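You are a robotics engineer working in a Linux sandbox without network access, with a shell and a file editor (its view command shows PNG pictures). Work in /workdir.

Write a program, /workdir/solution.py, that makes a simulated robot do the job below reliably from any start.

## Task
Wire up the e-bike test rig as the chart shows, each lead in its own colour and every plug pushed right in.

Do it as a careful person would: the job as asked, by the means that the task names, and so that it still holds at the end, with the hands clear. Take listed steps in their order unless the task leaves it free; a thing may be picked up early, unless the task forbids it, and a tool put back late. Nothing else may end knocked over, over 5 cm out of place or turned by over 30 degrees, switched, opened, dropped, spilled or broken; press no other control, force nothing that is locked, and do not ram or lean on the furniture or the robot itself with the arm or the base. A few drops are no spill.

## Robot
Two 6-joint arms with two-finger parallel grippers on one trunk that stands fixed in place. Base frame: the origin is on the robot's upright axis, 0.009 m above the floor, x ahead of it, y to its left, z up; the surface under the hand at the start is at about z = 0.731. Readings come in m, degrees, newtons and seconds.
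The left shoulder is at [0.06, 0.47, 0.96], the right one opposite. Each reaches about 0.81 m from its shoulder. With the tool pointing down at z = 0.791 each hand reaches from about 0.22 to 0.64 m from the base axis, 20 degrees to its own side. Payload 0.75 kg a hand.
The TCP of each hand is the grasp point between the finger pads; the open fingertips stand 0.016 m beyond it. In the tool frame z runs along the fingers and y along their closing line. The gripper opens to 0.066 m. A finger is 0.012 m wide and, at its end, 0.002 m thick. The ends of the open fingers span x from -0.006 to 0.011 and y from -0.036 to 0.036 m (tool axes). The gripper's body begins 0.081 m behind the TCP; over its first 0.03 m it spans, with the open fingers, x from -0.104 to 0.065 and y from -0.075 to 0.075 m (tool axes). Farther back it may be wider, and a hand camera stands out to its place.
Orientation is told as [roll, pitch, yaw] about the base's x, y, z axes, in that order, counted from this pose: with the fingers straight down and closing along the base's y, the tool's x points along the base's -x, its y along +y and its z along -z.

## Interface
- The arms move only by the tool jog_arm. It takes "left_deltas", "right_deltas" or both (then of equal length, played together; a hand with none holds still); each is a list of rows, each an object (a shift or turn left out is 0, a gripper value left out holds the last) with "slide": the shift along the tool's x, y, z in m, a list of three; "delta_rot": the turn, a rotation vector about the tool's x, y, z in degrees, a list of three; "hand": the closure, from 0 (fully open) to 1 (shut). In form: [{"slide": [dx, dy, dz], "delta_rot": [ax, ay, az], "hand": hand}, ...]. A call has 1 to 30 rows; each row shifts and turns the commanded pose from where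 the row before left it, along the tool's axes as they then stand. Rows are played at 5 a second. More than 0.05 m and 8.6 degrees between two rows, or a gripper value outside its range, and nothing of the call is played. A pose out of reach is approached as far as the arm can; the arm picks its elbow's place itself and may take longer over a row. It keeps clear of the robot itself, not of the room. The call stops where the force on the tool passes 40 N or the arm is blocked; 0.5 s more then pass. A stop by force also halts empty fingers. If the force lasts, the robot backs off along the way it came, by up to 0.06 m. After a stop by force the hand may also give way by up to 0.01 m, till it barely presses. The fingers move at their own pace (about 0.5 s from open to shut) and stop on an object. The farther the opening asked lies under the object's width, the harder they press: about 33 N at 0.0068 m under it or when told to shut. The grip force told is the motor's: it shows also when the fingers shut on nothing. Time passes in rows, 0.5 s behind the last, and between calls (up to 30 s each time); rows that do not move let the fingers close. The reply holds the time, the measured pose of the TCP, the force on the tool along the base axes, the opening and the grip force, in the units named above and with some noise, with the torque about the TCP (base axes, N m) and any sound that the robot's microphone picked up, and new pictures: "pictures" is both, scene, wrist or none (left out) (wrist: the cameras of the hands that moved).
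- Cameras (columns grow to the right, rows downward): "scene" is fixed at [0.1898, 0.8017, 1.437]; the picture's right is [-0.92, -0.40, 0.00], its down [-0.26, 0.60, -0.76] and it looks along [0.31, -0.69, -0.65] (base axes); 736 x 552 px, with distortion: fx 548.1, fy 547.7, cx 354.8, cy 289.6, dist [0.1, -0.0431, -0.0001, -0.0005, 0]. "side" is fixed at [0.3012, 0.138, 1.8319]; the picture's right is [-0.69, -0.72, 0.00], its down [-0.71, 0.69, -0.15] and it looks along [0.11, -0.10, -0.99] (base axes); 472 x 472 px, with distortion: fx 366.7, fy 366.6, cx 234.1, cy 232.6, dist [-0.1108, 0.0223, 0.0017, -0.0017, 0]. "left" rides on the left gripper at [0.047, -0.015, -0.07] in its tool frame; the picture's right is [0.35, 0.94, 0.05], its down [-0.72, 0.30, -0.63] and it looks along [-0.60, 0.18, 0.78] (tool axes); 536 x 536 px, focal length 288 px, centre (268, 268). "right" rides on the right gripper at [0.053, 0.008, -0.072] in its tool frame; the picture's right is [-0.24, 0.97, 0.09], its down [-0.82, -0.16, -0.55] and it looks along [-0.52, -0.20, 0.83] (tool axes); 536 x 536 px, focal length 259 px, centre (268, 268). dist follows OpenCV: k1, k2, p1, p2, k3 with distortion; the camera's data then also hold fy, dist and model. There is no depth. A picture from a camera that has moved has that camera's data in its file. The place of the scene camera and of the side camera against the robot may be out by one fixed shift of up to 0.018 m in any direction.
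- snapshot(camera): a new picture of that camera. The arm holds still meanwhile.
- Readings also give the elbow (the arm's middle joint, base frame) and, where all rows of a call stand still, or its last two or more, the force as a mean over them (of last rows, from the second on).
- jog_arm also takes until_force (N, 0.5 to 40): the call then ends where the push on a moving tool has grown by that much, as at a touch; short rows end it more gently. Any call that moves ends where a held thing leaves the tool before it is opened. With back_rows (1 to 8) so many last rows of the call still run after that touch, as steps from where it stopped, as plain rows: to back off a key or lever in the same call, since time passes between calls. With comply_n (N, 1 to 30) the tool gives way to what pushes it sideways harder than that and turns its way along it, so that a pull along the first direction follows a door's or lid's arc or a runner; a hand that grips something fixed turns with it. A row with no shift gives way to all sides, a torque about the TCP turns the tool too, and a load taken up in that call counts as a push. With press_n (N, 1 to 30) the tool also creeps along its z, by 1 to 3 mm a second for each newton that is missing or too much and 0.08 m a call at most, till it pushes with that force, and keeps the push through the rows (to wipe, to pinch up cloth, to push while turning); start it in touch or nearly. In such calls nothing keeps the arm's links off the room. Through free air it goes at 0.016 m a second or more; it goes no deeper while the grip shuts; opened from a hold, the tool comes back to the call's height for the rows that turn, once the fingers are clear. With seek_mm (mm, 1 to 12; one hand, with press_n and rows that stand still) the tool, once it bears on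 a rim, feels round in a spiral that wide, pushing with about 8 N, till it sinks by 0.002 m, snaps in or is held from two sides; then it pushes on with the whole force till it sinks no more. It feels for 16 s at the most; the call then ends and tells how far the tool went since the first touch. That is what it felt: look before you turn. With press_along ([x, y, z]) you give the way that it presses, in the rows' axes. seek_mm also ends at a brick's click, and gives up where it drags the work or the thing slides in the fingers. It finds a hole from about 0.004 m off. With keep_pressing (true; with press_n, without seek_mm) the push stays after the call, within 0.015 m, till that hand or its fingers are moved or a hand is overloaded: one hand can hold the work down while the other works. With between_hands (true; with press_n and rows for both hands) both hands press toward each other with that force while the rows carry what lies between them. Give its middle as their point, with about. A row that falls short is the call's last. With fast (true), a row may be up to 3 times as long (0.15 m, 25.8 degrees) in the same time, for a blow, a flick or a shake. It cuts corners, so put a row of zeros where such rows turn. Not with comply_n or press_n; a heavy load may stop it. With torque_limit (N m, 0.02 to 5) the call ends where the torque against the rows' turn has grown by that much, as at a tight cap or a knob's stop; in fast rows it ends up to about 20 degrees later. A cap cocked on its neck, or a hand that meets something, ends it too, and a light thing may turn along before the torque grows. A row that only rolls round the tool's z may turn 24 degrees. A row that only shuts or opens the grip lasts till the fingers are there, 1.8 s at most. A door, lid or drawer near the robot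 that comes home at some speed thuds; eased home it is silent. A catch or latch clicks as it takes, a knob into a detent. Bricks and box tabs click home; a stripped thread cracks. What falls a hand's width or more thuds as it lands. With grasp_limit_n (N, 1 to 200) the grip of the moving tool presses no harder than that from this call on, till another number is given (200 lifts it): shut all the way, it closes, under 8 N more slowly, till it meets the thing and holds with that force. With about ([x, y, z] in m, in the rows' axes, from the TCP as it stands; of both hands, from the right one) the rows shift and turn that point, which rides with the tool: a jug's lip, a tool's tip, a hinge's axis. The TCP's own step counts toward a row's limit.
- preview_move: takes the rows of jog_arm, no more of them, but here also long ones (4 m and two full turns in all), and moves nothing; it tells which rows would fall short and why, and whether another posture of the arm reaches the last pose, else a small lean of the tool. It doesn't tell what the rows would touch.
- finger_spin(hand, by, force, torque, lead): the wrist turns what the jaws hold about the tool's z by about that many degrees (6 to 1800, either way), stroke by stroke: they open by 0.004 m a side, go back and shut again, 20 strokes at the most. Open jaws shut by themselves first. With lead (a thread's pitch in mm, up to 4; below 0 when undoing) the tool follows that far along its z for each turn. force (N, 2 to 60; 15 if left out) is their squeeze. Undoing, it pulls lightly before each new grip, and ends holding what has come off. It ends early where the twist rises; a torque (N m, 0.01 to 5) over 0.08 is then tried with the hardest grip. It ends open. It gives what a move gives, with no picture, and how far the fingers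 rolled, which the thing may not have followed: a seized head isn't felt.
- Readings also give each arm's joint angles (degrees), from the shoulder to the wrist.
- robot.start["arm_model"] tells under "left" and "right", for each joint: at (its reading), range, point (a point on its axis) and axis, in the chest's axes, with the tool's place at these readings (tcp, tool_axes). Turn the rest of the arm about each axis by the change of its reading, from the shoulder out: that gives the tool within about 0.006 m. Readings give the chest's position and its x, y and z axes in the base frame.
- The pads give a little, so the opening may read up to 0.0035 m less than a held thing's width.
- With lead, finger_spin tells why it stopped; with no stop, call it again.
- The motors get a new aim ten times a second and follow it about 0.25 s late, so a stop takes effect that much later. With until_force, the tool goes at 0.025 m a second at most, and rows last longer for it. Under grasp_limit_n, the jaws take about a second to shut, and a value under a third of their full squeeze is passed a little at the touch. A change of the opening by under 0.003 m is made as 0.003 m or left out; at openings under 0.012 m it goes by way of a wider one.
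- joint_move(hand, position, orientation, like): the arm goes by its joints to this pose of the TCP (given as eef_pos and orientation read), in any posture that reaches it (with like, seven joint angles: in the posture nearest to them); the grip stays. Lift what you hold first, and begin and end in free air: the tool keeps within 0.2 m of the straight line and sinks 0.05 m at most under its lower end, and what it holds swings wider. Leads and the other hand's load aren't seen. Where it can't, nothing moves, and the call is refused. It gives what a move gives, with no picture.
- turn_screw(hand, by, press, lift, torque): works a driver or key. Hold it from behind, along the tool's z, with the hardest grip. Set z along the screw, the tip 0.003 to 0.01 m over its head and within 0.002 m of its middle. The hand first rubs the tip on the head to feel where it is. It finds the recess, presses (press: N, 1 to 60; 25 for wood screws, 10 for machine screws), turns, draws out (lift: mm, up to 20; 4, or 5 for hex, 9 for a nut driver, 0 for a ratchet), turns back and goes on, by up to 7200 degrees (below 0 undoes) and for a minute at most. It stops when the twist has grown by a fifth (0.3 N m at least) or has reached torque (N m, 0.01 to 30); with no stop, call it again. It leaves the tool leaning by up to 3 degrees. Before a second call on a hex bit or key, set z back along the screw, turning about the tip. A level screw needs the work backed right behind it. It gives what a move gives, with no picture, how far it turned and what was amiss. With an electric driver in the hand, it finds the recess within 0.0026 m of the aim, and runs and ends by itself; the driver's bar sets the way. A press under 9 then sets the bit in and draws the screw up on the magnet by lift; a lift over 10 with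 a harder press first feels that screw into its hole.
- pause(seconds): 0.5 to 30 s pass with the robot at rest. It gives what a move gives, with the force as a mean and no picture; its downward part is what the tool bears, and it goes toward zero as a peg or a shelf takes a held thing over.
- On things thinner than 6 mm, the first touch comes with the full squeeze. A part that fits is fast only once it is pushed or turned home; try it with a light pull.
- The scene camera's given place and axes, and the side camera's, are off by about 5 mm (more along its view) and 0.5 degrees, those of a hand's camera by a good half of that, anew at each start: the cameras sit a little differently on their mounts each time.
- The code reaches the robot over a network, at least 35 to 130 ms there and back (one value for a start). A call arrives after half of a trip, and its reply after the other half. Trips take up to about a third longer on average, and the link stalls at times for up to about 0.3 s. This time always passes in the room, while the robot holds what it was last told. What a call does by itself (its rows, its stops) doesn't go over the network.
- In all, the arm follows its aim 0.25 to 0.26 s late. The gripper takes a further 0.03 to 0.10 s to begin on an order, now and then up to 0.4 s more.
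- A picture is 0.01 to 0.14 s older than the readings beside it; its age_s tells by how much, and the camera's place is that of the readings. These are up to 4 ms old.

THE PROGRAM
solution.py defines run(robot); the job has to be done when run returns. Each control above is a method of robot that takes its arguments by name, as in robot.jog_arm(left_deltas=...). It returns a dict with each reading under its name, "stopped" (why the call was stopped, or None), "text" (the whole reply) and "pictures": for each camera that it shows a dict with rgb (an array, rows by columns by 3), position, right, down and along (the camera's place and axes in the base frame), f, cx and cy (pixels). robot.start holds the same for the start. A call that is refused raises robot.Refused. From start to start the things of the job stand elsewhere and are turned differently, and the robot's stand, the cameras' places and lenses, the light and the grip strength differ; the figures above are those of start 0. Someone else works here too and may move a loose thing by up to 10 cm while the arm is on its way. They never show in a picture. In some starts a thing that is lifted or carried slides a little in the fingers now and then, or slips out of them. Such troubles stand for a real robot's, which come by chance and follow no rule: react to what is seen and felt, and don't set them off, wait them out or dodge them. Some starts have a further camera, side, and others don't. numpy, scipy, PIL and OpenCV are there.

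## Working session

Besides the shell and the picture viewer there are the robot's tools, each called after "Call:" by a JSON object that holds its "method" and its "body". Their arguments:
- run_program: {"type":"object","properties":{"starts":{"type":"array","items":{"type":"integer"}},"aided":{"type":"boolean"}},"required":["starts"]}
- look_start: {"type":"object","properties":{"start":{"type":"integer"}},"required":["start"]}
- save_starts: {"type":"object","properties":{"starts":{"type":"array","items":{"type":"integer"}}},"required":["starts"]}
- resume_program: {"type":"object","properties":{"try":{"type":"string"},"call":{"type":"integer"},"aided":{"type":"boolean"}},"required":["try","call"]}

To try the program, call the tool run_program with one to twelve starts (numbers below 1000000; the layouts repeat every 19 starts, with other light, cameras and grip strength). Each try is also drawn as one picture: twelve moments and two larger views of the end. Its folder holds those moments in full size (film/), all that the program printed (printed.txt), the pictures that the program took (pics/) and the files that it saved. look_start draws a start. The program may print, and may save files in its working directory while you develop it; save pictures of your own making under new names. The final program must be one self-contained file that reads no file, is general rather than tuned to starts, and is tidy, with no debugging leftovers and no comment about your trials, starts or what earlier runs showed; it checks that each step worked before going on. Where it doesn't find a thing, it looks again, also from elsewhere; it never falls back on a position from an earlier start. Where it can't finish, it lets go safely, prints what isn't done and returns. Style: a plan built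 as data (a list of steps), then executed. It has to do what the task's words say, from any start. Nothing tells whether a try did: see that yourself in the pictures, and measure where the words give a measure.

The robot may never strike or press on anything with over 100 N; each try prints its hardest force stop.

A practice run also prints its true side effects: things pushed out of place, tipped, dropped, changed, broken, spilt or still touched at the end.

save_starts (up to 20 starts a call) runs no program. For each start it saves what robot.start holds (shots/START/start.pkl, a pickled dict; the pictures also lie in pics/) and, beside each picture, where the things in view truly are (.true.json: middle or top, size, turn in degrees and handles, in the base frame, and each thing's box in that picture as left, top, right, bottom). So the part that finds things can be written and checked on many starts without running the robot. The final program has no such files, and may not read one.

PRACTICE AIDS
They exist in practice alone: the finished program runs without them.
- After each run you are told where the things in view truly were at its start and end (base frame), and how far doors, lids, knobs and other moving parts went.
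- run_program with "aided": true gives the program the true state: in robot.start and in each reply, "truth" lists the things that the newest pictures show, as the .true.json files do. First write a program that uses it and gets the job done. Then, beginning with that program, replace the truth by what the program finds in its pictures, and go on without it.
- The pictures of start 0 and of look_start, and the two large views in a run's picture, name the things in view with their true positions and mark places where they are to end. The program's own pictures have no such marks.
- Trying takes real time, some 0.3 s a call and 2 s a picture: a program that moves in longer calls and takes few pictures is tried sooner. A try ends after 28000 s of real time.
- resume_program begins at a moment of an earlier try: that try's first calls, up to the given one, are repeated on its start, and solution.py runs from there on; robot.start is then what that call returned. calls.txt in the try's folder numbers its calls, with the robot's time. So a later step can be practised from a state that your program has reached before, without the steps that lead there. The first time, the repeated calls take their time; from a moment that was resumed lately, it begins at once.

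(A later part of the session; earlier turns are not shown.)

```bash
cd /workdir && cat src/40_plugs.py src/50_arm.py
```

```text
# --------------------------------------------------------------------- plugs

HUES = {"red": 0, "orange": 22, "yellow": 46, "green": 122, "blue": 220, "purple": 288}
COLOURS = tuple(HUES)
BODY_LENGTH, BODY_RADIUS, BODY_CHAMFER = 0.0281, 0.0065, 0.001
PIN_LENGTH, BOOT_LENGTH = 0.010, 0.010
LYING_Z = TABLE_Z + BODY_RADIUS
GRID_STEP = 0.001
GRID = (-0.34, -0.5, LYING_Z) + GRID_STEP * np.dstack([*np.mgrid[:340, :1000], np.zeros((340, 1000))])
OPEN_TABLE = (np.abs(GRID[..., 0] + 0.155) < 0.135) & (np.abs(GRID[..., 1]) < 0.41)


class Plug(namedtuple("Plug", "colour middle axis share", defaults=[0.0])):
    """A plug: the middle of its coloured body, the direction of its pin, and how much of its edge was seen."""

    @property
    def heading(self):
        return np.arctan2(self.axis[1], self.axis[0])

    @property
    def shoulder(self):
        return self.middle + self.axis * BODY_LENGTH / 2

    @property
    def tip(self):
        return self.shoulder + self.axis * PIN_LENGTH

    def moved(self, pose):
        return self._replace(middle=pose(self.middle), axis=pose.R @ self.axis)

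    def shifted(self, shift):
        return self._replace(middle=self.middle + shift)


def direction(heading):
    return np.stack([np.cos(heading), np.sin(heading), 0 * heading], axis=-1)


def apart(a, b):
    """The distance between points as seen from above."""
    return np.linalg.norm((a - b)[..., :2], axis=-1)


def clearest(plugs):
    return max(plugs, key=lambda plug: plug.share)


def distinct(plugs):
    """The clearest sighting of each plug, the best first."""
    kept = []
    for plug in sorted(plugs, key=lambda plug: -plug.share):
        if all(apart(plug.middle, other.middle) > 0.011 for other in kept):
            kept.append(plug)
    return kept


def on_grid(image, points):
    """The values of a top view at a two-dimensional array of points."""
    return sample(np.float32(image), (points - GRID[0, 0])[..., 1::-1] / GRID_STEP)


def plugged(colour, y, depth=PIN_LENGTH):
    """A plug whose pin is this deep in the socket at y."""
    return Plug(colour, np.array([depth - PIN_LENGTH - BODY_LENGTH / 2, y, 0]), X)


def table_colour(view):
    """The colour of the grey table top in this view, scaled to a mean of one."""
    x, y = np.meshgrid(np.linspace(-0.24, -0.02, 40), np.linspace(-0.36, 0.36, 120))
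    pixels = view.project(np.dstack([x, y, np.full_like(x, TABLE_Z)]))
    colours = sample(view.rgb, pixels)[view.inside(pixels)] + 1
    if len(colours) < 30:
        return np.ones(3)
    light = colours.mean(axis=1, keepdims=True)
    return np.median((colours / light)[light[:, 0] >= np.median(light)], axis=0)


def colour_names(rgb):
    """For each pixel the index of the lead colour that it has, or -1."""
    hue, saturation, value = cv2.split(cv2.cvtColor(np.float32(rgb), cv2.COLOR_RGB2HSV))
    gaps = np.abs((hue[..., None] - list(HUES.values()) + 180) % 360 - 180)
    return np.where((saturation > 0.42) & (saturation * value > 24) & (gaps.min(-1) < 32),
                    gaps.argmin(-1), -1)


def chroma_of(view, plug):
    """How strongly each pixel has the plug's own colour, and not that of another lead."""
    rgb = view.rgb / np.float32(table_colour(view))
    body = sample(rgb, view.project(plug.middle + np.outer(np.linspace(-0.012, 0.012, 15), plug.axis))[None])
    body = body[colour_names(body) == COLOURS.index(plug.colour)]
    if not len(body):
        return np.zeros_like(view.grey)
    own = unit(np.median(body - body.mean(axis=1, keepdims=True), axis=0))
    strength, stray = rgb @ own, rgb @ np.cross(own, unit(np.ones(3)))
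    return np.float32(strength - np.clip(4 * (np.abs(stray) - 0.2 * strength - 3), 0, np.maximum(strength, 0)))


def outline(view, plug):
    """Points round the body's outline in this view, and the outline's normals in the picture."""
    side = unit(np.cross(plug.axis, plug.middle - view.pose.p))
    angles = np.linspace(0, 2 * np.pi, 40, endpoint=False)[:, None]
    ring = np.cos(angles) * side + np.sin(angles) * np.cross(plug.axis, side)
    points = np.vstack([plug.middle + plug.axis * end * (BODY_LENGTH / 2 - cut)
                        + ring * (BODY_RADIUS - BODY_CHAMFER + cut)
                        for end in (-1, 1) for cut in (0, BODY_CHAMFER)])
    hull = cv2.convexHull(np.float32(view.project(points)), returnPoints=False).ravel()
    points = points[np.r_[hull, hull[0]]]
    edges = np.diff(view.project(points), axis=0)
    along = np.r_[0, np.cumsum(np.linalg.norm(edges, axis=1))]
    places = np.interp((np.arange(72) + 0.5) / 72 * along[-1], along, np.arange(len(along)))
    i, part = places.astype(int), places[:, None] % 1
    return points[i] * (1 - part) + points[i + 1] * part, unit(edges[i, ::-1] * (1, -1))


def upper_edges(view, plug):
    """Like outline, but along the near rims of the body's ends, whose curves tell its pitch."""
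    side = unit(np.cross(plug.axis, plug.middle - view.pose.p))
    angles = np.linspace(-1.05, 1.05, 20)[:, None]
    rim = (np.sin(angles) * side + np.cos(angles) * np.cross(plug.axis, side)) * (BODY_RADIUS - 0.0004)
    flank = np.linspace(1, -1, 20)[:, None] * plug.axis * (BODY_LENGTH / 2 - BODY_CHAMFER)
    end, flanks = plug.axis * BODY_LENGTH / 2, side * BODY_RADIUS
    lines = plug.middle + np.array([end + rim, flanks + flank, rim[::-1] - end, -flanks - flank])
    normals = unit(np.gradient(view.project(lines), axis=1)[..., ::-1] * (-1, 1))
    return lines.reshape(-1, 3), normals.reshape(-1, 2)


def find_edges(chroma, pixels, normals, reach):
    """How far along each normal the colour ends, and whether it ends clearly there."""
    steps = np.arange(-2 * reach - 5, 2 * reach + 6) / 2
    profile = sample(chroma, pixels[:, None] + steps[:, None] * normals[:, None])
    inner, outer = np.maximum(profile[:, :-6], 0), np.maximum(profile[:, 6:], 0)
    contrast = (inner - outer) / (inner + outer + 8)
    slope = profile[:, 2:-4] - profile[:, 4:-2]
    each = np.arange(len(pixels))
    best = (slope * np.maximum(contrast, 0) ** 2)[:, 2:-2].argmax(axis=1) + 2
    best += np.array([slope[each, best + k] for k in (-1, 0, 1)]).argmax(axis=0) - 1
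    place = steps[best + 3] + vertex(*(slope[each, best + k] for k in (-1, 0, 1))) / 2
    return place, contrast[each, best] > 0.3


def fit_plug(view, plug, spread, reach, edges=outline):
    """Fit the body's outline, starting at most reach metres off.

    The spread tells how far the plug may differ from the given one: along its axis, sideways,
    upward, in heading and in pitch.
    """
    chroma = chroma_of(view, plug)
    side = unit(np.cross(Z, plug.axis))
    axes = np.array([plug.axis, side, np.cross(plug.axis, side)])
    stiffness = np.diag(np.array(spread) ** -2.0)
    state, fitted = np.zeros(5), plug
    first = max(reach * view.f / view.local(plug.middle)[2], 2)
    for pixel_reach in np.ceil(np.geomspace(min(first, 40), 2, 5)).astype(int):
        points, normals = edges(view, fitted)
        pixels = view.project(points)
        miss, clear = find_edges(chroma, pixels, normals, pixel_reach)
        clear &= view.inside(pixels)
        by_shift = -np.einsum("ni,nij->nj", normals, pixel_jacobian(view, points)[:, :, :3]) @ axes.T
        levers = (points - fitted.middle) @ axes.T
        J = np.c_[by_shift, by_shift[:, 1:] * levers[:, :1] - by_shift[:, :1] * levers[:, 1:]]
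        wanted, weight = miss + J @ state, clear * 1.0
        for tolerance in np.geomspace(pixel_reach, max(0.15 * pixel_reach, 0.6), 6):
            state = np.linalg.solve(J.T * weight @ J + 0.5 ** 2 * stiffness, J.T * weight @ wanted)
            miss = wanted - J @ state
            weight = clear / (1 + (miss / tolerance) ** 2) ** 2
        fitted = Plug(plug.colour, plug.middle + state[:3] @ axes, unit(plug.axis + state[3:] @ axes[1:]))
    return fitted._replace(share=np.mean(clear & (np.abs(miss) < 1)))


def top_view(view):
    """The table as seen from above: its colours, and where the view shows it."""
    pixels = view.project(GRID)
    top = cv2.GaussianBlur(sample(view.rgb, pixels), (0, 0), 0.7) / table_colour(view)
    return top, view.inside(pixels) & (unit(GRID - view.pose.p)[..., 2] < -0.5)


def disc(width):
    return cv2.getStructuringElement(cv2.MORPH_ELLIPSE, (width, width))


def lying_plugs(view, names, light):
    """The plugs that lie on the table, given the lead colours and the brightness of its top view."""
    found = []
    for index, colour in enumerate(COLOURS):
        own = cv2.morphologyEx(np.uint8(names == index), cv2.MORPH_CLOSE, disc(3))
        covered = cv2.morphologyEx(own, cv2.MORPH_CLOSE, disc(11)) & cv2.dilate((names >= 0) & ~own, disc(3))
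        count, blobs = cv2.connectedComponents(cv2.morphologyEx(own | covered, cv2.MORPH_OPEN, disc(9)))
        for blob in (blobs == number for number in range(1, count)):
            if 70 < own[blob].sum() < 1300:
                found += [fit_lying(view, rough)
                          for rough in rough_plugs(colour, GRID[blob], np.maximum(own, 0.8 * covered), light)]
    return distinct(plug for plug in found
                    if plug.share > 0.5 and -0.016 < plug.middle[2] - LYING_Z < 0.03
                    and (plug.share > 0.85 and abs(plug.axis[2]) < 0.05 or plausible(view, plug)))


def past_fingers(view, points):
    """Which points the view shows beyond the fingertips, where the fingers cannot hide them."""
    edge = view.tool((0.0105, 0, FINGERTIP)) - view.pose.p
    return (points - view.pose.p) @ np.cross(view.tool.R[:, 1], edge) > 0


def plausible(view, plug):
    """Whether the fitted plug has a solid body and a boot, and is not cut off by a finger or the picture's edge."""
    def colours(points):
        rgb = sample(view.rgb, view.project(plug.middle + points)[None]) / table_colour(view)
        return colour_names(rgb), rgb.max(axis=2)

    own, half = COLOURS.index(plug.colour), BODY_LENGTH / 2
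    axes = np.array([plug.axis, unit(np.cross(plug.axis, plug.middle - view.pose.p))])
    ring = np.clip(0.022 * direction(np.arange(24) * 15 * DEG)[:, :2], (-0.02, -0.012), (0.02, 0.012)) @ axes
    body, _ = colours(np.array(list(product(np.linspace(-0.8, 0.8, 7) * half, np.linspace(-0.004, 0.004, 5)))) @ axes)
    boot, boot_light = colours(np.outer(half + np.linspace(0.3, 0.9, 4) * BOOT_LENGTH, -plug.axis))
    around, light = colours(ring)
    dark = (around < 0) & (light < 0.42 * np.percentile(view.rgb.max(axis=2), 75))
    return (np.mean(body == own) > 0.5 and np.mean(body >= 0) > 0.8
            and np.any((boot != own) & ((boot_light < 0.7 * np.median(light)) | (boot >= 0)))
            and np.mean(dark & ~past_fingers(view, plug.middle + ring)) < 0.2
            and view.inside(view.project(plug.middle + ring)).all())


def rough_plugs(colour, points, mask, light):
    """The best placing, if any fits, of a coloured body with a dark boot and a cord over a patch of colour."""
    half = BODY_LENGTH / 2
    body = list(product(np.linspace(0.002 - half, half - 0.002, 7), (-0.0045, 0, 0.0045)))
    beside = (list(product(np.linspace(-half, half, 5), (-0.0095, 0.0095)))
              + list(product((-half - 0.004, half + 0.004), (-0.005, 0, 0.005))))
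    boot = np.array(list(product((-0.001, 0.001), repeat=2))) - (half + BOOT_LENGTH / 2, 0)
    cord = np.array(list(product((-0.003, -0.006), (-0.002, 0, 0.002)))) - (half + BOOT_LENGTH, 0)
    middles, axes = points[::3], direction(np.arange(0, 360, 7.5) * DEG)

    def mean_over(image, pattern):
        places = middles[:, None] + (np.array(pattern) @ np.stack([axes, np.cross(Z, axes)], axis=1)).reshape(-1, 3)
        return on_grid(image, places).reshape(len(middles), len(axes), -1).mean(axis=-1)

    shape = mean_over(mask, body) - mean_over(mask, beside)
    rear, front = mean_over(light, boot), mean_over(light, -boot)
    booted = (front - rear) / (front + rear + 1) + mean_over(mask, cord) - mean_over(mask, -cord)
    i, j = np.unravel_index((shape + 0.3 * booted).argmax(), shape.shape)
    return [Plug(colour, middles[i], axes[j])] if shape[i, j] > 0.5 and booted[i, j] > 0.2 else []


def fit_lying(view, rough):
    """Fit a plug that lies flat, unless it is clearly tipped by its cord."""
    flat = fit_plug(view, rough, (0.01, 0.01, 0.002, 0.3, 0.003), 0.003)
    if flat.share > 0.75:
        return flat
    middle = view.on_level(view.project(rough.middle), LYING_Z + 0.008)
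    tipped = clearest(fit_plug(view, Plug(rough.colour, middle, unit(rough.axis + slope * Z)),
                               (0.01, 0.01, 0.003, 0.3, 0.1), 0.003) for slope in (-0.5, 0.35))
    return tipped if tipped.share > max(flat.share + 0.15, 0.65) else flat


# ---------------------------------------------------------------------- arms

FINGERS_DOWN = np.diag([-1.0, 1.0, -1.0])
FULL_OPENING = 0.066
FINGERTIP = 0.016
JOINT_STIFFNESS = np.array([45, 265, 235, 80, 170, 50])  # N m per radian
JOINT_LEVERAGE = np.array([1, 2.5, 1, 1, 1, 1])  # a degree to spare is worth most at the shoulder

# A way to do something: how bad it is, the joint angles that it begins with, and what it is.
Choice = namedtuple("Choice", "cost q what", defaults=(np.inf, None, None))


def cheapest(choices):
    return min(choices, key=lambda choice: choice.cost, default=Choice())


def about(axis, angle):
    c, s = np.cos(angle), np.sin(angle)
    if axis is Z:
        return np.array([[c, -s, 0], [s, c, 0], [0, 0, 1]])
    if axis is Y:
        return np.array([[c, 0, s], [0, 1, 0], [-s, 0, c]])
    return np.array([[1, 0, 0], [0, c, -s], [0, s, c]])


def attitude(heading, tilt=0.0, roll=0.0):
    """The hand with its camera side towards heading, fingertips tilted that way, then rolled."""
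    return about(Z, heading) @ about(X, roll) @ about(Y, -tilt) @ np.diag([1.0, -1.0, -1.0])


def flipped(q):
    """The same pose with the wrist turned over and bent the other way."""
    return wrap(q * (1, 1, 1, 1, -1, 1) + np.pi * np.array([0, 0, 0, 1, 0, 1]))


def winding(q0, q1):
    """About how far the hand turns round the vertical from one posture to another."""
    return (q1 - q0) @ (1, 0, 0, -1, 0, -1)


class Linkage:
    """The arm's ideal geometry in the base frame: a turret, two links and a spherical wrist."""

    def __init__(self, start, side):
        model = start["arm_model"][side]
        chest = frame(start["chest position"], start["chest axes"])
        self.shoulder, elbow, wrist = chest(model["point"])[[1, 3, 5]]
        self.upper, self.fore, self.hand = np.linalg.norm(
            np.diff([self.shoulder, elbow, wrist, chest(model["tcp"])], axis=0), axis=1)
        self.crank = np.arctan2(0.06, 0.3)
        sense = np.sign(model["axis"][0][2])
        self.sense = np.array([sense, 1, 1, sense, 1, sense])
        self.low, self.high = np.delete(model["range"], 2, axis=0).T * DEG

    def angles(self, reading):
        return np.delete(reading, 2) * self.sense * DEG

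    def forward(self, q):
        """The tool's pose and the twist that each joint gives it."""
        turret = about(Z, q[0])
        elbow = self.shoulder + turret @ about(Y, q[1] + self.crank)[:, 2] * self.upper
        forearm = turret @ about(Y, q[1] + q[2]) @ about(Z, q[3])
        wrist = elbow + forearm[:, 2] * self.fore
        R = forearm @ about(Y, q[4]) @ about(Z, q[5])
        tool = Pose(wrist + R[:, 2] * self.hand, R)
        axes = np.array([Z, turret[:, 1], turret[:, 1], forearm[:, 2], forearm[:, 1], R[:, 2]])
        levers = tool.p - np.array([self.shoulder, self.shoulder, elbow, wrist, wrist, wrist])
        return tool, np.vstack([np.cross(axes, levers).T, axes.T])

    def inverse(self, pose, near=None):
        """Joint angles for the pose, continuing from near, or else with the wrist bent down."""
        x, y, z = pose.p - pose.R[:, 2] * self.hand - self.shoulder
        cosine = (x * x + y * y + z * z - self.upper ** 2 - self.fore ** 2) / (2 * self.upper * self.fore)
        bend = np.arccos(np.clip(cosine, -1, 1))
        lean = np.arctan2(np.hypot(x, y), z) - np.arctan2(self.fore * np.sin(bend),
                                                          self.upper + self.fore * np.cos(bend))
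        heading = np.arctan2(y, x)
        M = (about(Z, heading) @ about(Y, lean + bend)).T @ pose.R
        q = np.array([heading, lean - self.crank, bend + self.crank, np.arctan2(M[1, 2], M[0, 2]),
                      np.arccos(np.clip(M[2, 2], -1, 1)), np.arctan2(M[2, 1], -M[2, 0])])
        if near is None:
            return q
        return near + min(wrap(q - near), wrap(flipped(q) - near), key=np.linalg.norm)

    def loads(self, q):
        """The torque of the arm's weight about each joint, roughly, less its usual value."""
        tool, J = self.forward(q)
        hand = J[2] - np.cross(J[3:].T, tool.R[:, 2])[:, 2] * (self.hand - 0.09)
        upper, fore = np.sin(q[1] + self.crank), np.sin(q[1] + q[2])
        return np.array([0, 3.8 * upper + 1.3 * fore - 7, 1.3 * fore - 3.5, 0, 0, 0]) - 7.5 * hand

    def room(self, q):
        """How far the joints are from their limits, and the elbow from being nearly straight."""
        spare = np.minimum(q - self.low, self.high - q) * JOINT_LEVERAGE
        return min(spare.min(), q[2] - self.crank - 14 * DEG)

    def strain(self, q):
        """How awkward the posture is; infinite if it is out of reach."""
        room = self.room(q)
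        if room < 5 * DEG:
            return np.inf
        return (max(0.35 - room, 0) / 0.12) ** 2 + (max(0.35 - abs(q[4]), 0) / 0.08) ** 2

    def route(self, q0, q1, arch=0.0):
        """Postures that take the TCP straight or in an arch to the second, the wrist turning evenly.

        Where the wrist goes from one bend to the other, it does not turn while it is nearly straight.
        """
        first, last = self.forward(q0)[0].p, self.forward(q1)[0].p
        parts = np.linspace(0, 1, 2 + int(max(np.linalg.norm(last - first) / 0.02, np.abs(q1 - q0).max() / 0.07)))
        knots, wrists = (0, 1), np.array([q0, q1])[:, 3:]
        if q0[4] * q1[4] < 0:
            middle, bend = wrists.mean(axis=0) * (1, 0, 1), np.sign(q0[4]) * 14 * DEG * Y
            knots, wrists = (0, 0.46, 0.54, 1), np.array([q0[3:], middle + bend, middle - bend, q1[3:]])
        path = [q0]
        for t in parts[1:-1]:
            q = np.r_[path[-1][:3], [np.interp(t, knots, angles) for angles in wrists.T]]
            for _ in range(4):
                tool, J = self.forward(q)
                miss = first + t * (last - first) + arch * np.sin(np.pi * t) * Z - tool.p
                q[:3] += np.linalg.solve(J[:3, :3].T @ J[:3, :3] + 1e-4 * np.eye(3), J[:3, :3].T @ miss)
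                q[2] = max(q[2], self.crank + 16 * DEG)
            path.append(q)
        return np.array(path + [q1])


class Slack:
    """Learns how far each joint's command must lead it, by its load and direction of travel."""

    def __init__(self):
        self.state = np.zeros((6, 6))
        self.state[:, 2] = np.array([0.17, 0.75, 0.45, 0.1, 0.22, 0.05]) * DEG
        self.size = np.array([0.15, 0.5, 0.4, 0.5, 0.25, 0.2]) * DEG
        self.spread = np.array([np.diag((np.array([1, 1, 0.7, 0.3, 0.2, 0.2]) * size) ** 2)
                                for size in self.size])

    @staticmethod
    def features(loads, way):
        return np.stack([np.ones(6), loads, way, way * loads, way > 0, way < 0], axis=1)

    def lead(self, loads, way):
        return (self.features(loads, way) * self.state).sum(1)

    def learn(self, loads, way, lead, noise, distance):
        for j, feature in enumerate(self.features(loads, way)):
            drift = (self.size[j] * (0.05 + min(distance, 0.25))) ** 2
            self.spread[j] += np.diag([0, 0, 0, 0, drift, drift])
            surprise = lead[j] - feature @ self.state[j]
            gain = self.spread[j] @ feature
            gain /= max(feature @ gain + noise[j] ** 2, (surprise / 2.5) ** 2)
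            self.state[j] += gain * surprise
            self.spread[j] -= np.outer(gain, feature @ self.spread[j])


class Arm:
    """One arm: its readings, its command, and where its hand truly is in the rig frame.

    The truth differs from the readings by errors that are estimated from pictures of the rig:
    the base's place (4), the joints' zeros (6), their sag (6) and the camera's seat (6).
    """

    def __init__(self, start, side):
        self.side, self.sign = side, 1 if side == "left" else -1
        self.linkage, self.slack = Linkage(start, side), Slack()
        self.read(start)
        self.command, self.way = self.reading, np.zeros(6)
        self.astray = True  # the command is not known exactly
        self.held = self.taken = None  # the plug in the fingers: in the tool frame, and as it lay
        self.seat = self.reading.inv() @ camera_pose(start["pictures"][side])
        self.rig = Pose()
        self.zeros, self.sag = np.zeros(6), np.zeros(6)
        self.spread = np.diag(np.r_[0.03, 0.03, 0.025, 0.12, 1e-4, 0.015, 0.02, [0.04] * 3,
                                    1e-4, 0.001, 0.002, 0.01, 0.01, 1e-4, [0.004] * 3, [0.006] * 3] ** 2)

    def read(self, reply):
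        angles = reply[self.side + "_orientation"]
        self.reading = Pose(reply[self.side + "_eef_pos"],
                            Rotation.from_euler("xyz", angles, degrees=True).as_matrix() @ FINGERS_DOWN)
        self.q = self.linkage.inverse(self.reading, self.linkage.angles(reply[self.side + "_joint angles"]))
        self.width = reply[self.side + "_width"]
        self.force = np.array(reply[self.side + "_contact_force"])

    def error(self, q):
        return self.zeros + self.sag * self.linkage.loads(q)

    def tool_at(self, q):
        return self.rig.inv() @ self.linkage.forward(q + self.error(q))[0]

    @property
    def tool(self):
        return self.tool_at(self.q)

    def joints_for(self, tool, near=None):
        q = self.linkage.inverse(self.rig @ tool, near)
        return q - self.error(q)

    def postures(self, *tools):
        """For either wrist posture that reaches all these nearby poses: its strain and last joint angles."""
        usual = self.linkage.inverse(self.rig @ tools[0])
        for near in (usual, flipped(usual)):
            if self.linkage.room(near) > 0:
                joints = [self.joints_for(tool, near) for tool in tools]
                strain = max(map(self.linkage.strain, joints)) + 0.7 * (near is not usual)
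                if strain < np.inf:
                    yield Choice(strain, joints[-1])

    def give(self, point, force):
        """By how much the command must be ahead for this point of the tool to press with this force."""
        tool, J = self.linkage.forward(self.q)
        force = self.rig.R @ force
        return J @ (J.T @ np.r_[force, np.cross(tool.R @ point, force)] / JOINT_STIFFNESS)

    def calibrate(self, view, marks, guess=None, learn=True):
        """Place the view by the rig's marks and learn from it. Returns how many marks agree."""
        tool, J = self.linkage.forward(self.q + self.error(self.q))
        camera = tool @ self.seat
        J[:3] -= skew(camera.p - tool.p) @ J[3:]
        by_rig = -np.c_[np.eye(6, 3), np.r_[np.cross(Z, camera.p - self.rig.p), Z]]
        H = np.kron(np.eye(2), self.rig.R.T) @ np.c_[by_rig, J, J * self.linkage.loads(self.q),
                                                     np.kron(np.eye(2), tool.R)]
        prior = self.rig.inv() @ camera
        spread = H @ self.spread @ H.T + np.diag([0.001] * 3 + [0.005] * 3) ** 2 * (1 if learn else 16)
        nearest = min(np.linalg.norm(mark.middle - prior.p) for mark in marks)
        doubt = np.sqrt(np.diag(spread)[:3].max() + np.diag(spread)[3:].max() * nearest ** 2)
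        reach = max(min(4 * doubt, 0.036) * view.f / nearest, 10)
        view.pose = guess or prior
        agree, information = register(view, marks, prior, spread, (reach, 6, 2))
        surprise = view.pose.minus(prior)
        trace("cal", self.side, agree, surprise * MMDEG, float(surprise @ np.linalg.solve(spread, surprise)))
        if agree < 3 or surprise @ np.linalg.solve(spread, surprise) > 8 * agree:
            view.pose = prior
            return 0
        if learn and agree >= 5:
            gain = self.spread @ H.T @ np.linalg.inv(spread)
            change = gain @ surprise
            self.spread -= gain @ (spread - np.linalg.inv(information + np.linalg.inv(spread))) @ gain.T
            self.rig = self.rig.plus(np.r_[change[:3], 0, 0, change[3]])
            self.zeros += change[4:10]
            self.sag += change[10:16]
            self.seat = self.seat.plus(change[16:])
        return agree

    def at_ease(self):
        """The command under which the arm stays where it is and presses on nothing."""
        return self.linkage.forward(self.q + self.slack.lead(self.linkage.loads(self.q), np.zeros(6)))[0]

    def commands(self, path):
        """Commanded poses that take the joints along the path in spite of their friction."""
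        poses = []
        for before, q in zip(path, path[1:]):
            self.way = np.where(np.abs(q - before) > 0.02 * DEG, np.sign(q - before), self.way)
            poses.append(self.linkage.forward(q + self.slack.lead(self.linkage.loads(q), self.way))[0])
        return poses

    def rows(self, poses, pace, least=1e-9):
        """Rows through the commanded poses, each at most pace times as long as an ordinary one.

        The way to each pose counts as at least so many ordinary rows.
        """
        poses = [self.command] + poses
        twists = np.array([b.minus(a) for a, b in zip(poses, poses[1:])])
        lengths = np.maximum(np.linalg.norm(twists[:, :3], axis=1) / 0.049,
                             np.linalg.norm(twists[:, 3:], axis=1) / (8.4 * DEG)).clip(least)
        along = np.r_[0, np.cumsum(lengths)]
        rows = []
        for s in np.linspace(0, along[-1], int(np.ceil(along[-1] / pace)) + 1)[1:]:
            i = min(np.searchsorted(along, s), len(twists)) - 1
            pose = poses[i].plus(twists[i] * (s - along[i]) / lengths[i])
            step = self.command.inv() @ pose
            rows.append({"slide": step.p.tolist(), "delta_rot": (rotvec(step.R) / DEG).tolist()})
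            self.command = pose
        return rows

    def learn_slack(self, path):
        """Compare readings and command after a free move, for the joints that ran steadily to its end."""
        lead = self.linkage.inverse(self.command, self.q) - self.q
        turned = np.cumsum(np.diff(path, axis=0)[::-1] * self.way < 0, axis=0) > 0
        run = np.abs(np.diff(path, axis=0)[::-1] * ~turned).sum(axis=0)
        steady = run > np.where(turned[-1], 3 * DEG, 0.15 * DEG)
        noise = 0.1 * self.slack.size + 0.05 * DEG * np.array([0, 0, 0, 1, 0, 1]) / max(np.sin(self.q[4]), 0.05)
        self.slack.learn(self.linkage.loads(self.q), self.way, lead, np.where(steady, noise, np.inf),
                         np.abs(path[-1] - path[0])[:3].max())
        keep("slack" + self.side, (self.q.copy(), lead, self.way * steady))
        trace("slack", self.side, "lead", lead / DEG, "way", "".join("-0+"[int(w) + 1] for w in self.way * steady), "miss", self.linkage.forward(self.q)[0].minus(self.linkage.forward(path[-1])[0]) * MMDEG)
```

```bash
cd /workdir && cat src/60_cell.py src/70_pick.py
```

```text
# -------------------------------------------------------- moving and looking

STILL = {"slide": [0, 0, 0]}
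CARRY_Z = 0.032


class Setback(Exception):
    """Something did not work this time."""


def closure(opening):
    return float(np.clip(1 - opening / FULL_OPENING, 0, 1))


def hand_points(opening):
    """Points on the hand in tool axes: the fingers' edges, then the gripper's body and camera."""
    fingers = [(0.001 + edge * (0.007 + 0.25 * back), side * (opening / 2 + outer * (0.002 + 0.41 * back)),
                FINGERTIP - back)
               for back in np.linspace(0, 0.097, 13) for edge in (-1, 1) for side in (-1, 1) for outer in (0, 1)]
    body = list(product(np.linspace(-0.104, 0.065, 9), (-0.03, -0.01, 0.01, 0.03), (-0.081, -0.125)))
    camera = list(product((0.035, 0.075), (-0.035, 0.035), (-0.07, -0.1)))
    return np.array(fingers), np.array(body + camera)


def clearance(tool, opening, filled=()):
    """How far the hand is from the rig, from plugs in these sockets and, with its body, from the table."""
    fingers, body = (tool(points) for points in hand_points(opening))
    x, y, z = np.vstack([fingers, body]).T
    gaps = [np.maximum(front - x, z - top) for front, top in RIG_STEPS]
    gaps += [np.max([-0.045 - x, np.abs(y - socket) - 0.008, z - 0.008], axis=0) for socket in filled]
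    return min(np.min(gaps), body[:, 2].min() - TABLE_Z - 0.012)


def straight_path(arm, poses):
    """Postures along straight lines through the poses."""
    path = [arm.q]
    for pose in poses:
        q = arm.joints_for(pose, path[-1])
        if arm.linkage.room(q) < 0:
            raise Setback(f"the {arm.side} arm cannot reach there")
        path.extend(arm.linkage.route(path[-1], q)[1:])


class Cell:
    """The robot at the rig. Poses are those of the hand's TCP in the rig frame."""

    def __init__(self, robot):
        self.robot = robot
        self.arms = [Arm(robot.start, side) for side in ("left", "right")]
        self.marks = []
        self.filled = {}  # for the y of each socket that holds a plug, its colour
        self.leads = np.full(GRID.shape[:2], -1)  # the lead colour last seen at each point of the table
        self.hints = {}  # for each colour, the y at which to look first for its plugs
        self.troubles = {}  # for each step of the plan, its last setback

    def anchors(self, colour):
        """Where the lead's cord leaves those of its plugs that are in sockets, as seen from above."""
        return [np.array([-0.045, y, LYING_Z]) for y in self.filled if self.filled[y] == colour]

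    def note(self, reply):
        for arm in self.arms:
            arm.read(reply)
        return reply

    def resync(self, arm):
        """Make the arm's command known again, by ordering it outright to where it stands."""
        pose = arm.at_ease()
        angles = Rotation.from_matrix(pose.R @ FINGERS_DOWN).as_euler("xyz", degrees=True)
        with suppress(self.robot.Refused):
            self.note(self.robot.joint_move(hand=arm.side, position=pose.p.tolist(), orientation=angles.tolist(),
                                            like=np.insert(arm.q * arm.linkage.sense / DEG, 2, 0).tolist()))
            arm.command, arm.astray = pose, False

    def play(self, arm, rows, look=False, **options):
        """Play the arm's rows. Returns the last reply."""
        for first in range(0, len(rows), 30):
            options[arm.side + "_deltas"] = rows[first:first + 30]
            options["pictures"] = "wrist" if look and first + 30 >= len(rows) else "none"
            reply = self.note(self.robot.jog_arm(**options))
            if reply["stopped"] or "out of reach" in reply["text"]:
                arm.command, arm.astray = arm.reading, True
                raise Setback(f"a move was cut short ({reply['stopped'] or 'out of reach'})")
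        return reply

    def follow(self, arm, path, pace=1.0, opening=None, look=False):
        """Take the arm through the postures in free air; with look, return the view from the last."""
        swings = np.abs(np.diff(path, axis=0)).max(axis=1) / (11 * DEG) + 1e-9
        rows = arm.rows(arm.commands(path), pace, swings) + [STILL] * (2 if look else 1)
        if opening is not None:
            rows[0]["hand"] = closure(opening)
        reply = self.play(arm, rows, look, fast=pace > 1)
        if np.abs(arm.q - path[-1]).max() > 45 * DEG:
            raise Setback(f"the {arm.side} wrist did not follow")
        arm.learn_slack(path)
        return self.view(arm, reply) if look else None

    def move(self, arm, *poses, **manner):
        """Take the hand straight through poses that are close by."""
        return self.follow(arm, straight_path(arm, poses), **manner)

    def view(self, arm, reply, learn=True):
        view = View(reply["pictures"][arm.side], arm.tool @ arm.seat)
        view.agree = arm.calibrate(view, self.marks, learn=learn) if self.marks else 0
        view.tool = view.pose @ arm.seat.inv()
        keep(arm.side, (view.pose.p, view.pose.R))
        return view

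    def fly(self, arm, q, pace=2.0, **manner):
        """Take the hand to a posture by a way that keeps clear of the table and the rig."""
        if arm.tool.p[2] < CARRY_Z - 0.005:
            self.move(arm, arm.tool.shifted((CARRY_Z + 0.012 - arm.tool.p[2]) * Z), pace=0.5)
        if arm.astray and not arm.held:
            self.resync(arm)
        path = max((arm.linkage.route(arm.q, q, arch) for arch in (0, 0.03, 0.07, 0.14)),
                   key=lambda path: min(0.015, *(clearance(arm.tool_at(q), arm.width, self.filled) for q in path)))
        return self.follow(arm, path, pace, **manner)

    def rest(self, arm):
        """Let the hand wait high up in front of its own shoulder."""
        pose = Pose(arm.linkage.shoulder + (0.3, -0.04 * arm.sign, 0.02), FINGERS_DOWN)
        if np.linalg.norm(arm.reading.p - pose.p) > 0.05:
            self.fly(arm, arm.linkage.inverse(pose))

    def travel(self, arm, choice, **manner):
        """Fly to the chosen posture, with the other hand out of the way."""
        if choice.cost == np.inf:
            raise Setback(f"the {arm.side} arm cannot reach there")
        self.rest(self.arms[arm is self.arms[0]])
        return self.fly(arm, choice.q, **manner)

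    def look_at(self, target, ray, distance, headings, arms=None, inward=12 * DEG):
        """Look at the target along about this ray, with the arm that does so most easily.

        The line of sight leans inward from the fingers' direction, towards their tips.
        """
        def choices(distance):
            sight = about(Y, -inward) @ Z
            for heading, tilt, roll in product(headings, range(-70, 51, 10), (-30, -15, 0, 15, 30)):
                R = attitude(heading * DEG, tilt * DEG, roll * DEG)
                askew = np.arccos(min(R @ sight @ unit(np.array(ray)), 1)) / DEG
                for arm in (arms or self.arms) if askew < 40 else ():
                    pose = Pose(target - R @ (distance * sight + arm.seat.p), R)
                    q = arm.joints_for(pose)
                    if clearance(pose, FULL_OPENING) > 0.035:
                        cost = 0.4 * arm.linkage.strain(q) + (askew / 12) ** 2 + 0.3 * np.abs(q - arm.q).max()
                        yield Choice(cost, q, arm)

        for stretch in (1, 1.3, 1.7):
            best = cheapest(choices(stretch * distance))
            if best.cost < np.inf:
                return self.travel(best.what, best, look=True, opening=FULL_OPENING)
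        raise Setback("no hand can look there")


# -------------------------------------------------------------------- survey

def find_rig(cell):
    """Find the rig with one hand's camera, and give both arms that first idea of its place."""
    for y, tilt, arm in product((0.17, 0.31, 0.05, 0.45), (-42, -30), cell.arms):
        pose = Pose((0.36, y * arm.sign, 0.94), attitude(np.pi, tilt * DEG))
        view = cell.travel(arm, cheapest(arm.postures(pose)), look=True)
        rig, agree = spot_rig(view)
        trace("spot", arm.side, agree)
        if agree >= 17:
            for each in cell.arms:
                each.rig = Pose(rig.p, about(Z, rotvec(rig.R)[2]))
            cell.marks = controller_marks() + socket_marks()
            arm.calibrate(view, cell.marks, guess=rig.inv() @ view.pose)
            return
    raise Setback("the rig was not found")


def read_labels(cell):
    """The names on the port blocks, from left to right."""
    fixed, legend = controller_marks() + socket_marks(), Legend(PORT_NAMES)
    cell.marks = fixed + [mark for name, y in product(PORT_NAMES, BLOCK_Y)
                          for mark in label_marks(name, y, len(name))]
    for y, distance in ((0.2, 0.3), (0.26, 0.24), (0.14, 0.34)):
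        for side in (1, -1):
            with suppress(Setback):
                view = cell.look_at((0, y * side, 0.01), (1, 0, -1), distance, [180])
                if view.agree:
                    legend.add(label_scores(view))
        trace("labels", legend.reading(), np.sort(legend.scores)[:, -2:])
        if legend.reading():
            cell.marks = fixed + [mark for name, y in zip(legend.reading(), BLOCK_Y)
                                  for mark in label_marks(name, y, 2)]
            return legend.reading()
    raise Setback("the port labels could not be read")


def read_chart(cell):
    """The chart's rows: controller number, lead colour and port name."""
    legends = Legend(NUMBERS), Legend(HUES), Legend(PORT_NAMES)
    for shift in (0 * Y, -0.1 * Y - 0.05 * Z, 0.1 * Y - 0.05 * Z, -0.1 * Y + 0.05 * Z, 0.1 * Y + 0.05 * Z):
        view = cell.look_at(CHART_MIDDLE + shift, (1, 0, -0.35), 0.48, [165, 180, 195])
        for legend, scores in zip(legends, chart_scores(view)):
            legend.add(scores)
            trace("chart", legend.reading(), np.sort(legend.scores)[:, -2:])
        if all(legend.reading() for legend in legends):
            return list(zip(*(legend.reading() for legend in legends)))
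    raise Setback("the chart could not be read")


def tune(cell, arm):
    """Look at the rig with the hand turned several ways, to learn how its camera truly sits."""
    y = np.clip(arm.rig.inv()(arm.linkage.shoulder)[1] * arm.sign - 0.3, 0.22, 0.33) * arm.sign
    for distance, headings in ((0.3, [160, 180, 200]), (0.19, [-90, -60, 60, 90]), (0.19, [-20, 0, 20])):
        with suppress(Setback):
            cell.look_at((0, y, 0.01), (0.5, 0, -1), distance, headings, [arm])


def loose_plugs(cell, view):
    """The plugs that lie loose in this view. Also notes where the leads run."""
    top, shown = top_view(view)
    names = np.where(shown, colour_names(top), -1)
    cell.leads = np.where(shown & past_fingers(view, GRID) | (names >= 0), names, cell.leads)
    plugs = [plug for plug in lying_plugs(view, names, top.max(axis=2))
             if all(apart(view.on_level(view.project(plug.middle), 0), plugged(colour, y).middle) > 0.018
                    for y, colour in cell.filled.items() if colour == plug.colour)]
    trace("loose", *[f"{p.colour}({p.middle[0]*1e3:.0f},{p.middle[1]*1e3:.0f},{p.middle[2]*1e3:.1f},{p.heading/DEG:.0f},{p.axis[2]/DEG:.0f},{p.share*100:.0f}%)" for p in plugs])
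    keep("loose", [tuple(p) for p in plugs])
    return plugs


def look_at_table(cell, y, ray=-Z, distance=0.34):
    return loose_plugs(cell, cell.look_at((-0.135, y, TABLE_Z), ray, distance, (-20, 0, 20, 160, 180, 200),
                                          inward=22 * DEG))


def cord_ends(cell, colour):
    """Where the lead was last seen to end, away from its socket: a guess at a plug that cannot be made out."""
    points = GRID[(cell.leads == COLOURS.index(colour)) & OPEN_TABLE]
    points = points[::1 + len(points) // 600]
    ends = []
    for point in points:
        near = points[apart(points, point) < 0.04]
        if len(near) > len(points) / 25 and all(apart(point, anchor) > 0.06 for anchor in cell.anchors(colour)):
            ends.append((point, point - near.mean(axis=0)))
    ends.sort(key=lambda end: np.linalg.norm(end[1]))
    return [Plug(colour, point - 0.005 * unit(outward), unit(outward)) for point, outward in ends[-1:]]


def find_plugs(cell, colour):
    """Look for the lead's loose plugs, first where they are likely to be, then from elsewhere."""
    hint = np.clip(cell.hints.get(colour, 0), -0.32, 0.32)
    places = sorted((hint, -0.3, -0.1, 0.1, 0.3), key=lambda y: abs(y - hint) + (0 < abs(y - hint) < 0.08))
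    count, plugs = 2 - len(cell.anchors(colour)), []
    for ray, distance in ((0.1 * X - Z, 0.34), (0.45 * X - Z, 0.25)):
        for y in places:
            with suppress(Setback):
                seen = look_at_table(cell, y, ray, distance)
                plugs = distinct(plugs + [plug for plug in seen if plug.colour == colour])[:count]
            if sum(plug.share > 0.7 for plug in plugs) == count:
                break
        if plugs:
            return plugs
    plugs = cord_ends(cell, colour)
    if not plugs:
        raise Setback(f"no loose {colour} plug was found")
    return plugs


# ------------------------------------------------- picking up and putting down

# How to take a lying plug: the hand's lean, the fingers' place along the body and their opening.
Grip = namedtuple("Grip", "tilt roll along opening", defaults=(25 * DEG, 0, -0.003, 0.024))
HOVER_OPENING = 0.036
LEG = 0.19  # a lead is a springy U; this is the length of each of its two fairly stiff legs
CORD_ALONG = -0.02  # a grip farther back than this takes the plug by its cord


def grip_pose(plug, grip):
    """The hand round the lying plug, with its lowest fingertip on the table."""
    R = attitude(plug.heading, grip.tilt + np.arcsin(plug.axis[2]), grip.roll)
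    overlap = (BODY_RADIUS - np.abs(R[2, :2]) @ (0.007, BODY_RADIUS)) / -R[2, 2]
    middle = plug.middle - np.clip(plug.middle[2] - LYING_Z, -0.003, 0.003) * Z
    return Pose(middle + grip.along * plug.axis - R @ (0.001, 0, FINGERTIP - overlap), R)


def in_hand(plug, grip):
    return plug.moved(grip_pose(plug, grip).inv())


def tightness(room):
    return (max(0.008 - room, 0) / 0.003) ** 2


def descents(cell, arm, pose, plug, opening):
    """The postures from which the hand can be lowered to this pose at a plug on the table."""
    hover = pose.shifted(0.07 * Z - 0.03 * direction(plug.heading))
    for strain, q, _ in arm.postures(pose, hover):
        room = min(clearance(pose, opening, cell.filled), clearance(hover, HOVER_OPENING, cell.filled))
        if room > 0:
            yield Choice(strain + tightness(room), q)


def straightened(cell, plug, grip):
    """The plug as it would lie if its cord ran straight to it from where this grip takes hold."""
    if grip.along > CORD_ALONG:
        return plug
    cord = cv2.GaussianBlur(np.float32(cell.leads == COLOURS.index(plug.colour)), (0, 0), 1.5)
    point, heading = plug.middle + CORD_ALONG * plug.axis, plug.heading
    point[2], bends = LYING_Z, np.linspace(-0.7, 0.7, 21)
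    for _ in range(round((CORD_ALONG - grip.along) / 0.01)):
        probes = point - direction(heading + bends)[:, None] * np.linspace(0.005, 0.025, 9)[:, None]
        heading += bends[np.argmax(on_grid(cord, probes).mean(axis=1) - 0.1 * bends ** 2)]
        point = point - 0.01 * direction(heading)
    return Plug(plug.colour, point - grip.along * direction(heading), direction(heading))


def crowding(cell, plug, grip):
    """The cost of the leads that lie where the fingers come down for this grip."""
    offsets = GRID[cell.leads >= 0] - plug.middle
    ahead, aside = offsets @ direction(plug.heading), np.abs(offsets @ direction(plug.heading + np.pi / 2))
    own = (cell.leads[cell.leads >= 0] == COLOURS.index(plug.colour)) & (aside < BODY_RADIUS + 0.0025)
    under = (np.abs(ahead - grip.along - 0.002) < 0.009) & (aside < grip.opening / 2 + 0.004)
    return 6 * np.sum(under & ~own) * (GRID_STEP / 0.01) ** 2


def free_grip(cell, plug, grip):
    """The grip with the fingers placed where the leads are least in their way."""
    def cost(other):
        room = clearance(grip_pose(plug, other), other.opening, cell.filled)
        return (crowding(cell, plug, other) + tightness(room)
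                + ((other.along - grip.along) / 0.005) ** 2 + (grip.opening - other.opening) / 0.01)

    return min((grip._replace(along=grip.along + shift, opening=min(grip.opening, opening))
                for shift, opening in product((-0.005, -0.0025, 0, 0.0025, 0.005), (1, 0.02))), key=cost)


def grips_plug(arm):
    return 0.009 < arm.width < 0.0145


def see_held(arm, view, trust=1.0):
    """Find the held plug in the hand's view. Returns it in the rig frame.

    One view tells its distance and pitch only roughly; a small change of these is trusted by this much.
    """
    def edges(_, plug):
        points, normals = upper_edges(view, plug)
        camera_side = view.tool.R[:, 1] * np.sign(arm.seat.p[1])
        shown = ((points - plug.middle) @ camera_side < 0.0045) | past_fingers(view, points)
        return points[shown], normals[shown]

    if not grips_plug(arm):
        raise Setback("the fingers hold no plug")
    known = arm.held._replace(axis=unit(arm.held.axis * (1, 0, 1)))
    seen = clearest(fit_plug(view, known.shifted(slip * known.axis).moved(view.tool),
                             (0.004, 0.002, 0.003, 0.006, 0.2), 0.003, edges)
                    for slip in (0, -0.004, 0.004, -0.008, 0.008)).moved(view.tool.inv())
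    trace("held", seen.share, seen.middle * 1e3, seen.axis / DEG, "tip", seen.moved(view.tool).tip * 1e3, seen.moved(view.tool).axis[1:] / DEG, "w", arm.width * 1e3)
    keep("plug", tuple(seen.moved(view.tool)))
    if seen.share < 0.52:
        raise Setback("the plug does not lie right in the fingers")
    if seen.axis @ known.axis > np.cos(12 * DEG) and np.linalg.norm(seen.middle - known.middle) < 0.006:
        ray = unit(seen.middle - arm.seat.p)
        seen = Plug(seen.colour, seen.middle + (1 - trust) * ray * ((known.middle - seen.middle) @ ray),
                    unit(seen.axis + (1 - trust) * (known.axis - seen.axis)))
    arm.held = seen
    return seen.moved(view.tool)


def lower(cell, arm, pose, **manner):
    """From above, set the fingertips gently down on the table in this pose."""
    cell.move(arm, pose.shifted(0.05 * Z), pose.shifted(0.018 * Z), pace=0.4, **manner)
    free = arm.force[2]
    for rise in (0.004, 0, -0.003):
        path = straight_path(arm, [pose.shifted(rise * Z)])
        cell.play(arm, arm.rows(arm.commands(path), 0.15) + [STILL])
        trace("lower", arm.tool.minus(pose) * MMDEG, arm.force)
        if arm.force[2] > free + 7:
            break


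def pick_up(cell, arm, plug, grip):
    """Close the fingers on the plug or its cord, and lift it."""
    plug = straightened(cell, plug, grip)
    grip = free_grip(cell, plug, grip)
    pose = grip_pose(plug, grip)
    lower(cell, arm, pose, opening=grip.opening)
    arm.held, arm.taken = in_hand(plug, grip), plug
    cell.play(arm, [{"hand": 1}, STILL])
    trace("grasp", grip.along * 1e3, grip.opening * 1e3, arm.width * 1e3)
    by_cord = grip.along < CORD_ALONG
    if not (by_cord or grips_plug(arm)):
        raise Setback("the fingers did not get the plug")
    lift = (CARRY_Z - plug.middle[2]) * Z - 0.015 * direction(plug.heading)
    return cell.move(arm, pose.shifted(lift), pace=0.3, look=True)


def laying_pose(held, spot, roll=0.0):
    """The hand's pose that puts the held plug where the spot plug is."""
    R = attitude(0, np.arctan2(held.axis[2], held.axis[0]))
    R = about(Z, spot.heading) @ about(X, roll) @ turn(np.cross(R @ held.axis, X)) @ R
    return Pose(spot.middle - R @ held.middle, R)


def resting_spots(cell, plug):
    """Ways for this plug to lie elsewhere, each pointing as its lead would hold it there."""
    middles = GRID[110:280:10, 160:850:10].reshape(-1, 3)
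    bends = plug.middle - LEG * plug.axis - np.outer(0.3 * apart(middles, plug.middle), X)
    bends[:, 2] = LYING_Z
    slack = np.ones(len(middles), bool)
    for anchor in cell.anchors(plug.colour):
        slack = apart(middles, anchor) < 1.55 * LEG
        for _ in range(20):
            bends = anchor + 0.85 * LEG * unit(middles + LEG * unit(bends - middles) - anchor)
    return [Plug(plug.colour, middle, axis) for middle, axis in zip(middles[slack], unit(middles - bends)[slack])]


def twisting(step, q0, heading0, q1, heading1):
    """The cost of turning a held plug from one posture and heading to another.

    Turned the wrong way round, it would put a loop into its lead.
    """
    wanted = wrap(heading1 - step.bearing) - wrap(heading0 - step.bearing)
    looped = abs(winding(q0, q1) - wanted) > np.pi
    return 25 * looped + (winding(q0, q1) / (130 * DEG)) ** 2 + 0.5 * (q0[4] * q1[4] < 0)


def lean(grip):
    return ((grip.tilt - Grip().tilt) / (12 * DEG)) ** 2 + (grip.roll / (10 * DEG)) ** 2


def parking(cell, step, arm, held, q, start):
    """The best free spot for a plug taken up at start, from which an arm can take it to the step's socket."""
    takers = [(entry(cell, step, taker, in_hand(start, grip)).cost + lean(grip), taker, grip)
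              for taker, grip in product(cell.arms, (Grip(tilt * DEG) for tilt in (19, 31, 37)))]
    takers = [taker for taker in takers if taker[0] < np.inf]
    others = (cell.leads >= 0) & (cell.leads != COLOURS.index(held.colour))
    free = cv2.distanceTransform(np.uint8(~others), cv2.DIST_L2, 3) * GRID_STEP
    spots = []
    for spot in resting_spots(cell, start):
        room = on_grid(free, spot.middle + np.outer((-0.03, -0.008, 0.008, 0.02), spot.axis)[None])
        tight = np.maximum(1 - room / (0.01, 0.025, 0.025, 0.012), 0).sum()
        spots.append(Choice(2 * tight + 4 * apart(spot.middle, start.middle) + 3 * abs(spot.middle[1] - step.y)
                            + 0.3 * spot.heading ** 2 + ((spot.middle[0] + 0.13) / 0.06) ** 2, what=spot))
    best, heading = Choice(), held.moved(arm.tool_at(q)).heading
    for cost, _, spot in sorted(spots, key=lambda choice: choice.cost):
        if all(cost + onward >= best.cost for onward, _, _ in takers):
            break
        for laying in descents(cell, arm, laying_pose(held, spot), spot, Grip().opening):
            laid = cost + laying.cost + twisting(step, q, heading, laying.q, spot.heading)
            for onward, taker, grip in takers:
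                if laid + onward < best.cost:
                    taking = cheapest(descents(cell, taker, grip_pose(spot, grip), spot, grip.opening))
                    if taking.cost < np.inf:
                        onward = lean(grip) + entry(cell, step, taker, in_hand(spot, grip), taking.q).cost
                        best = cheapest([best, Choice(laid + taking.cost + onward, laying.q, spot)])
    return best


def ease_off(cell, arm):
    """Take the push off the hand."""
    with suppress(Setback):
        cell.play(arm, arm.rows([arm.at_ease()], 0.25))


def let_go(cell, arm):
    ease_off(cell, arm)
    arm.held = None
    cell.play(arm, [{"hand": closure(Grip().opening)}])


def put_down(cell, step, arm):
    """Lay the held plug on a free spot, from which it can be taken to the step's socket."""
    choice = parking(cell, step, arm, arm.held, arm.q, arm.taken)
    cell.travel(arm, choice, pace=0.7)
    trace("park", choice.cost, choice.what.middle * 1e3, choice.what.heading / DEG, choice.q / DEG)
    pose = laying_pose(arm.held, choice.what)
    lower(cell, arm, pose.shifted(0.002 * Z))
    cell.hints[arm.held.colour] = pose.p[1]
    let_go(cell, arm)
    cell.move(arm, pose.shifted(0.06 * Z), pace=0.3)
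```

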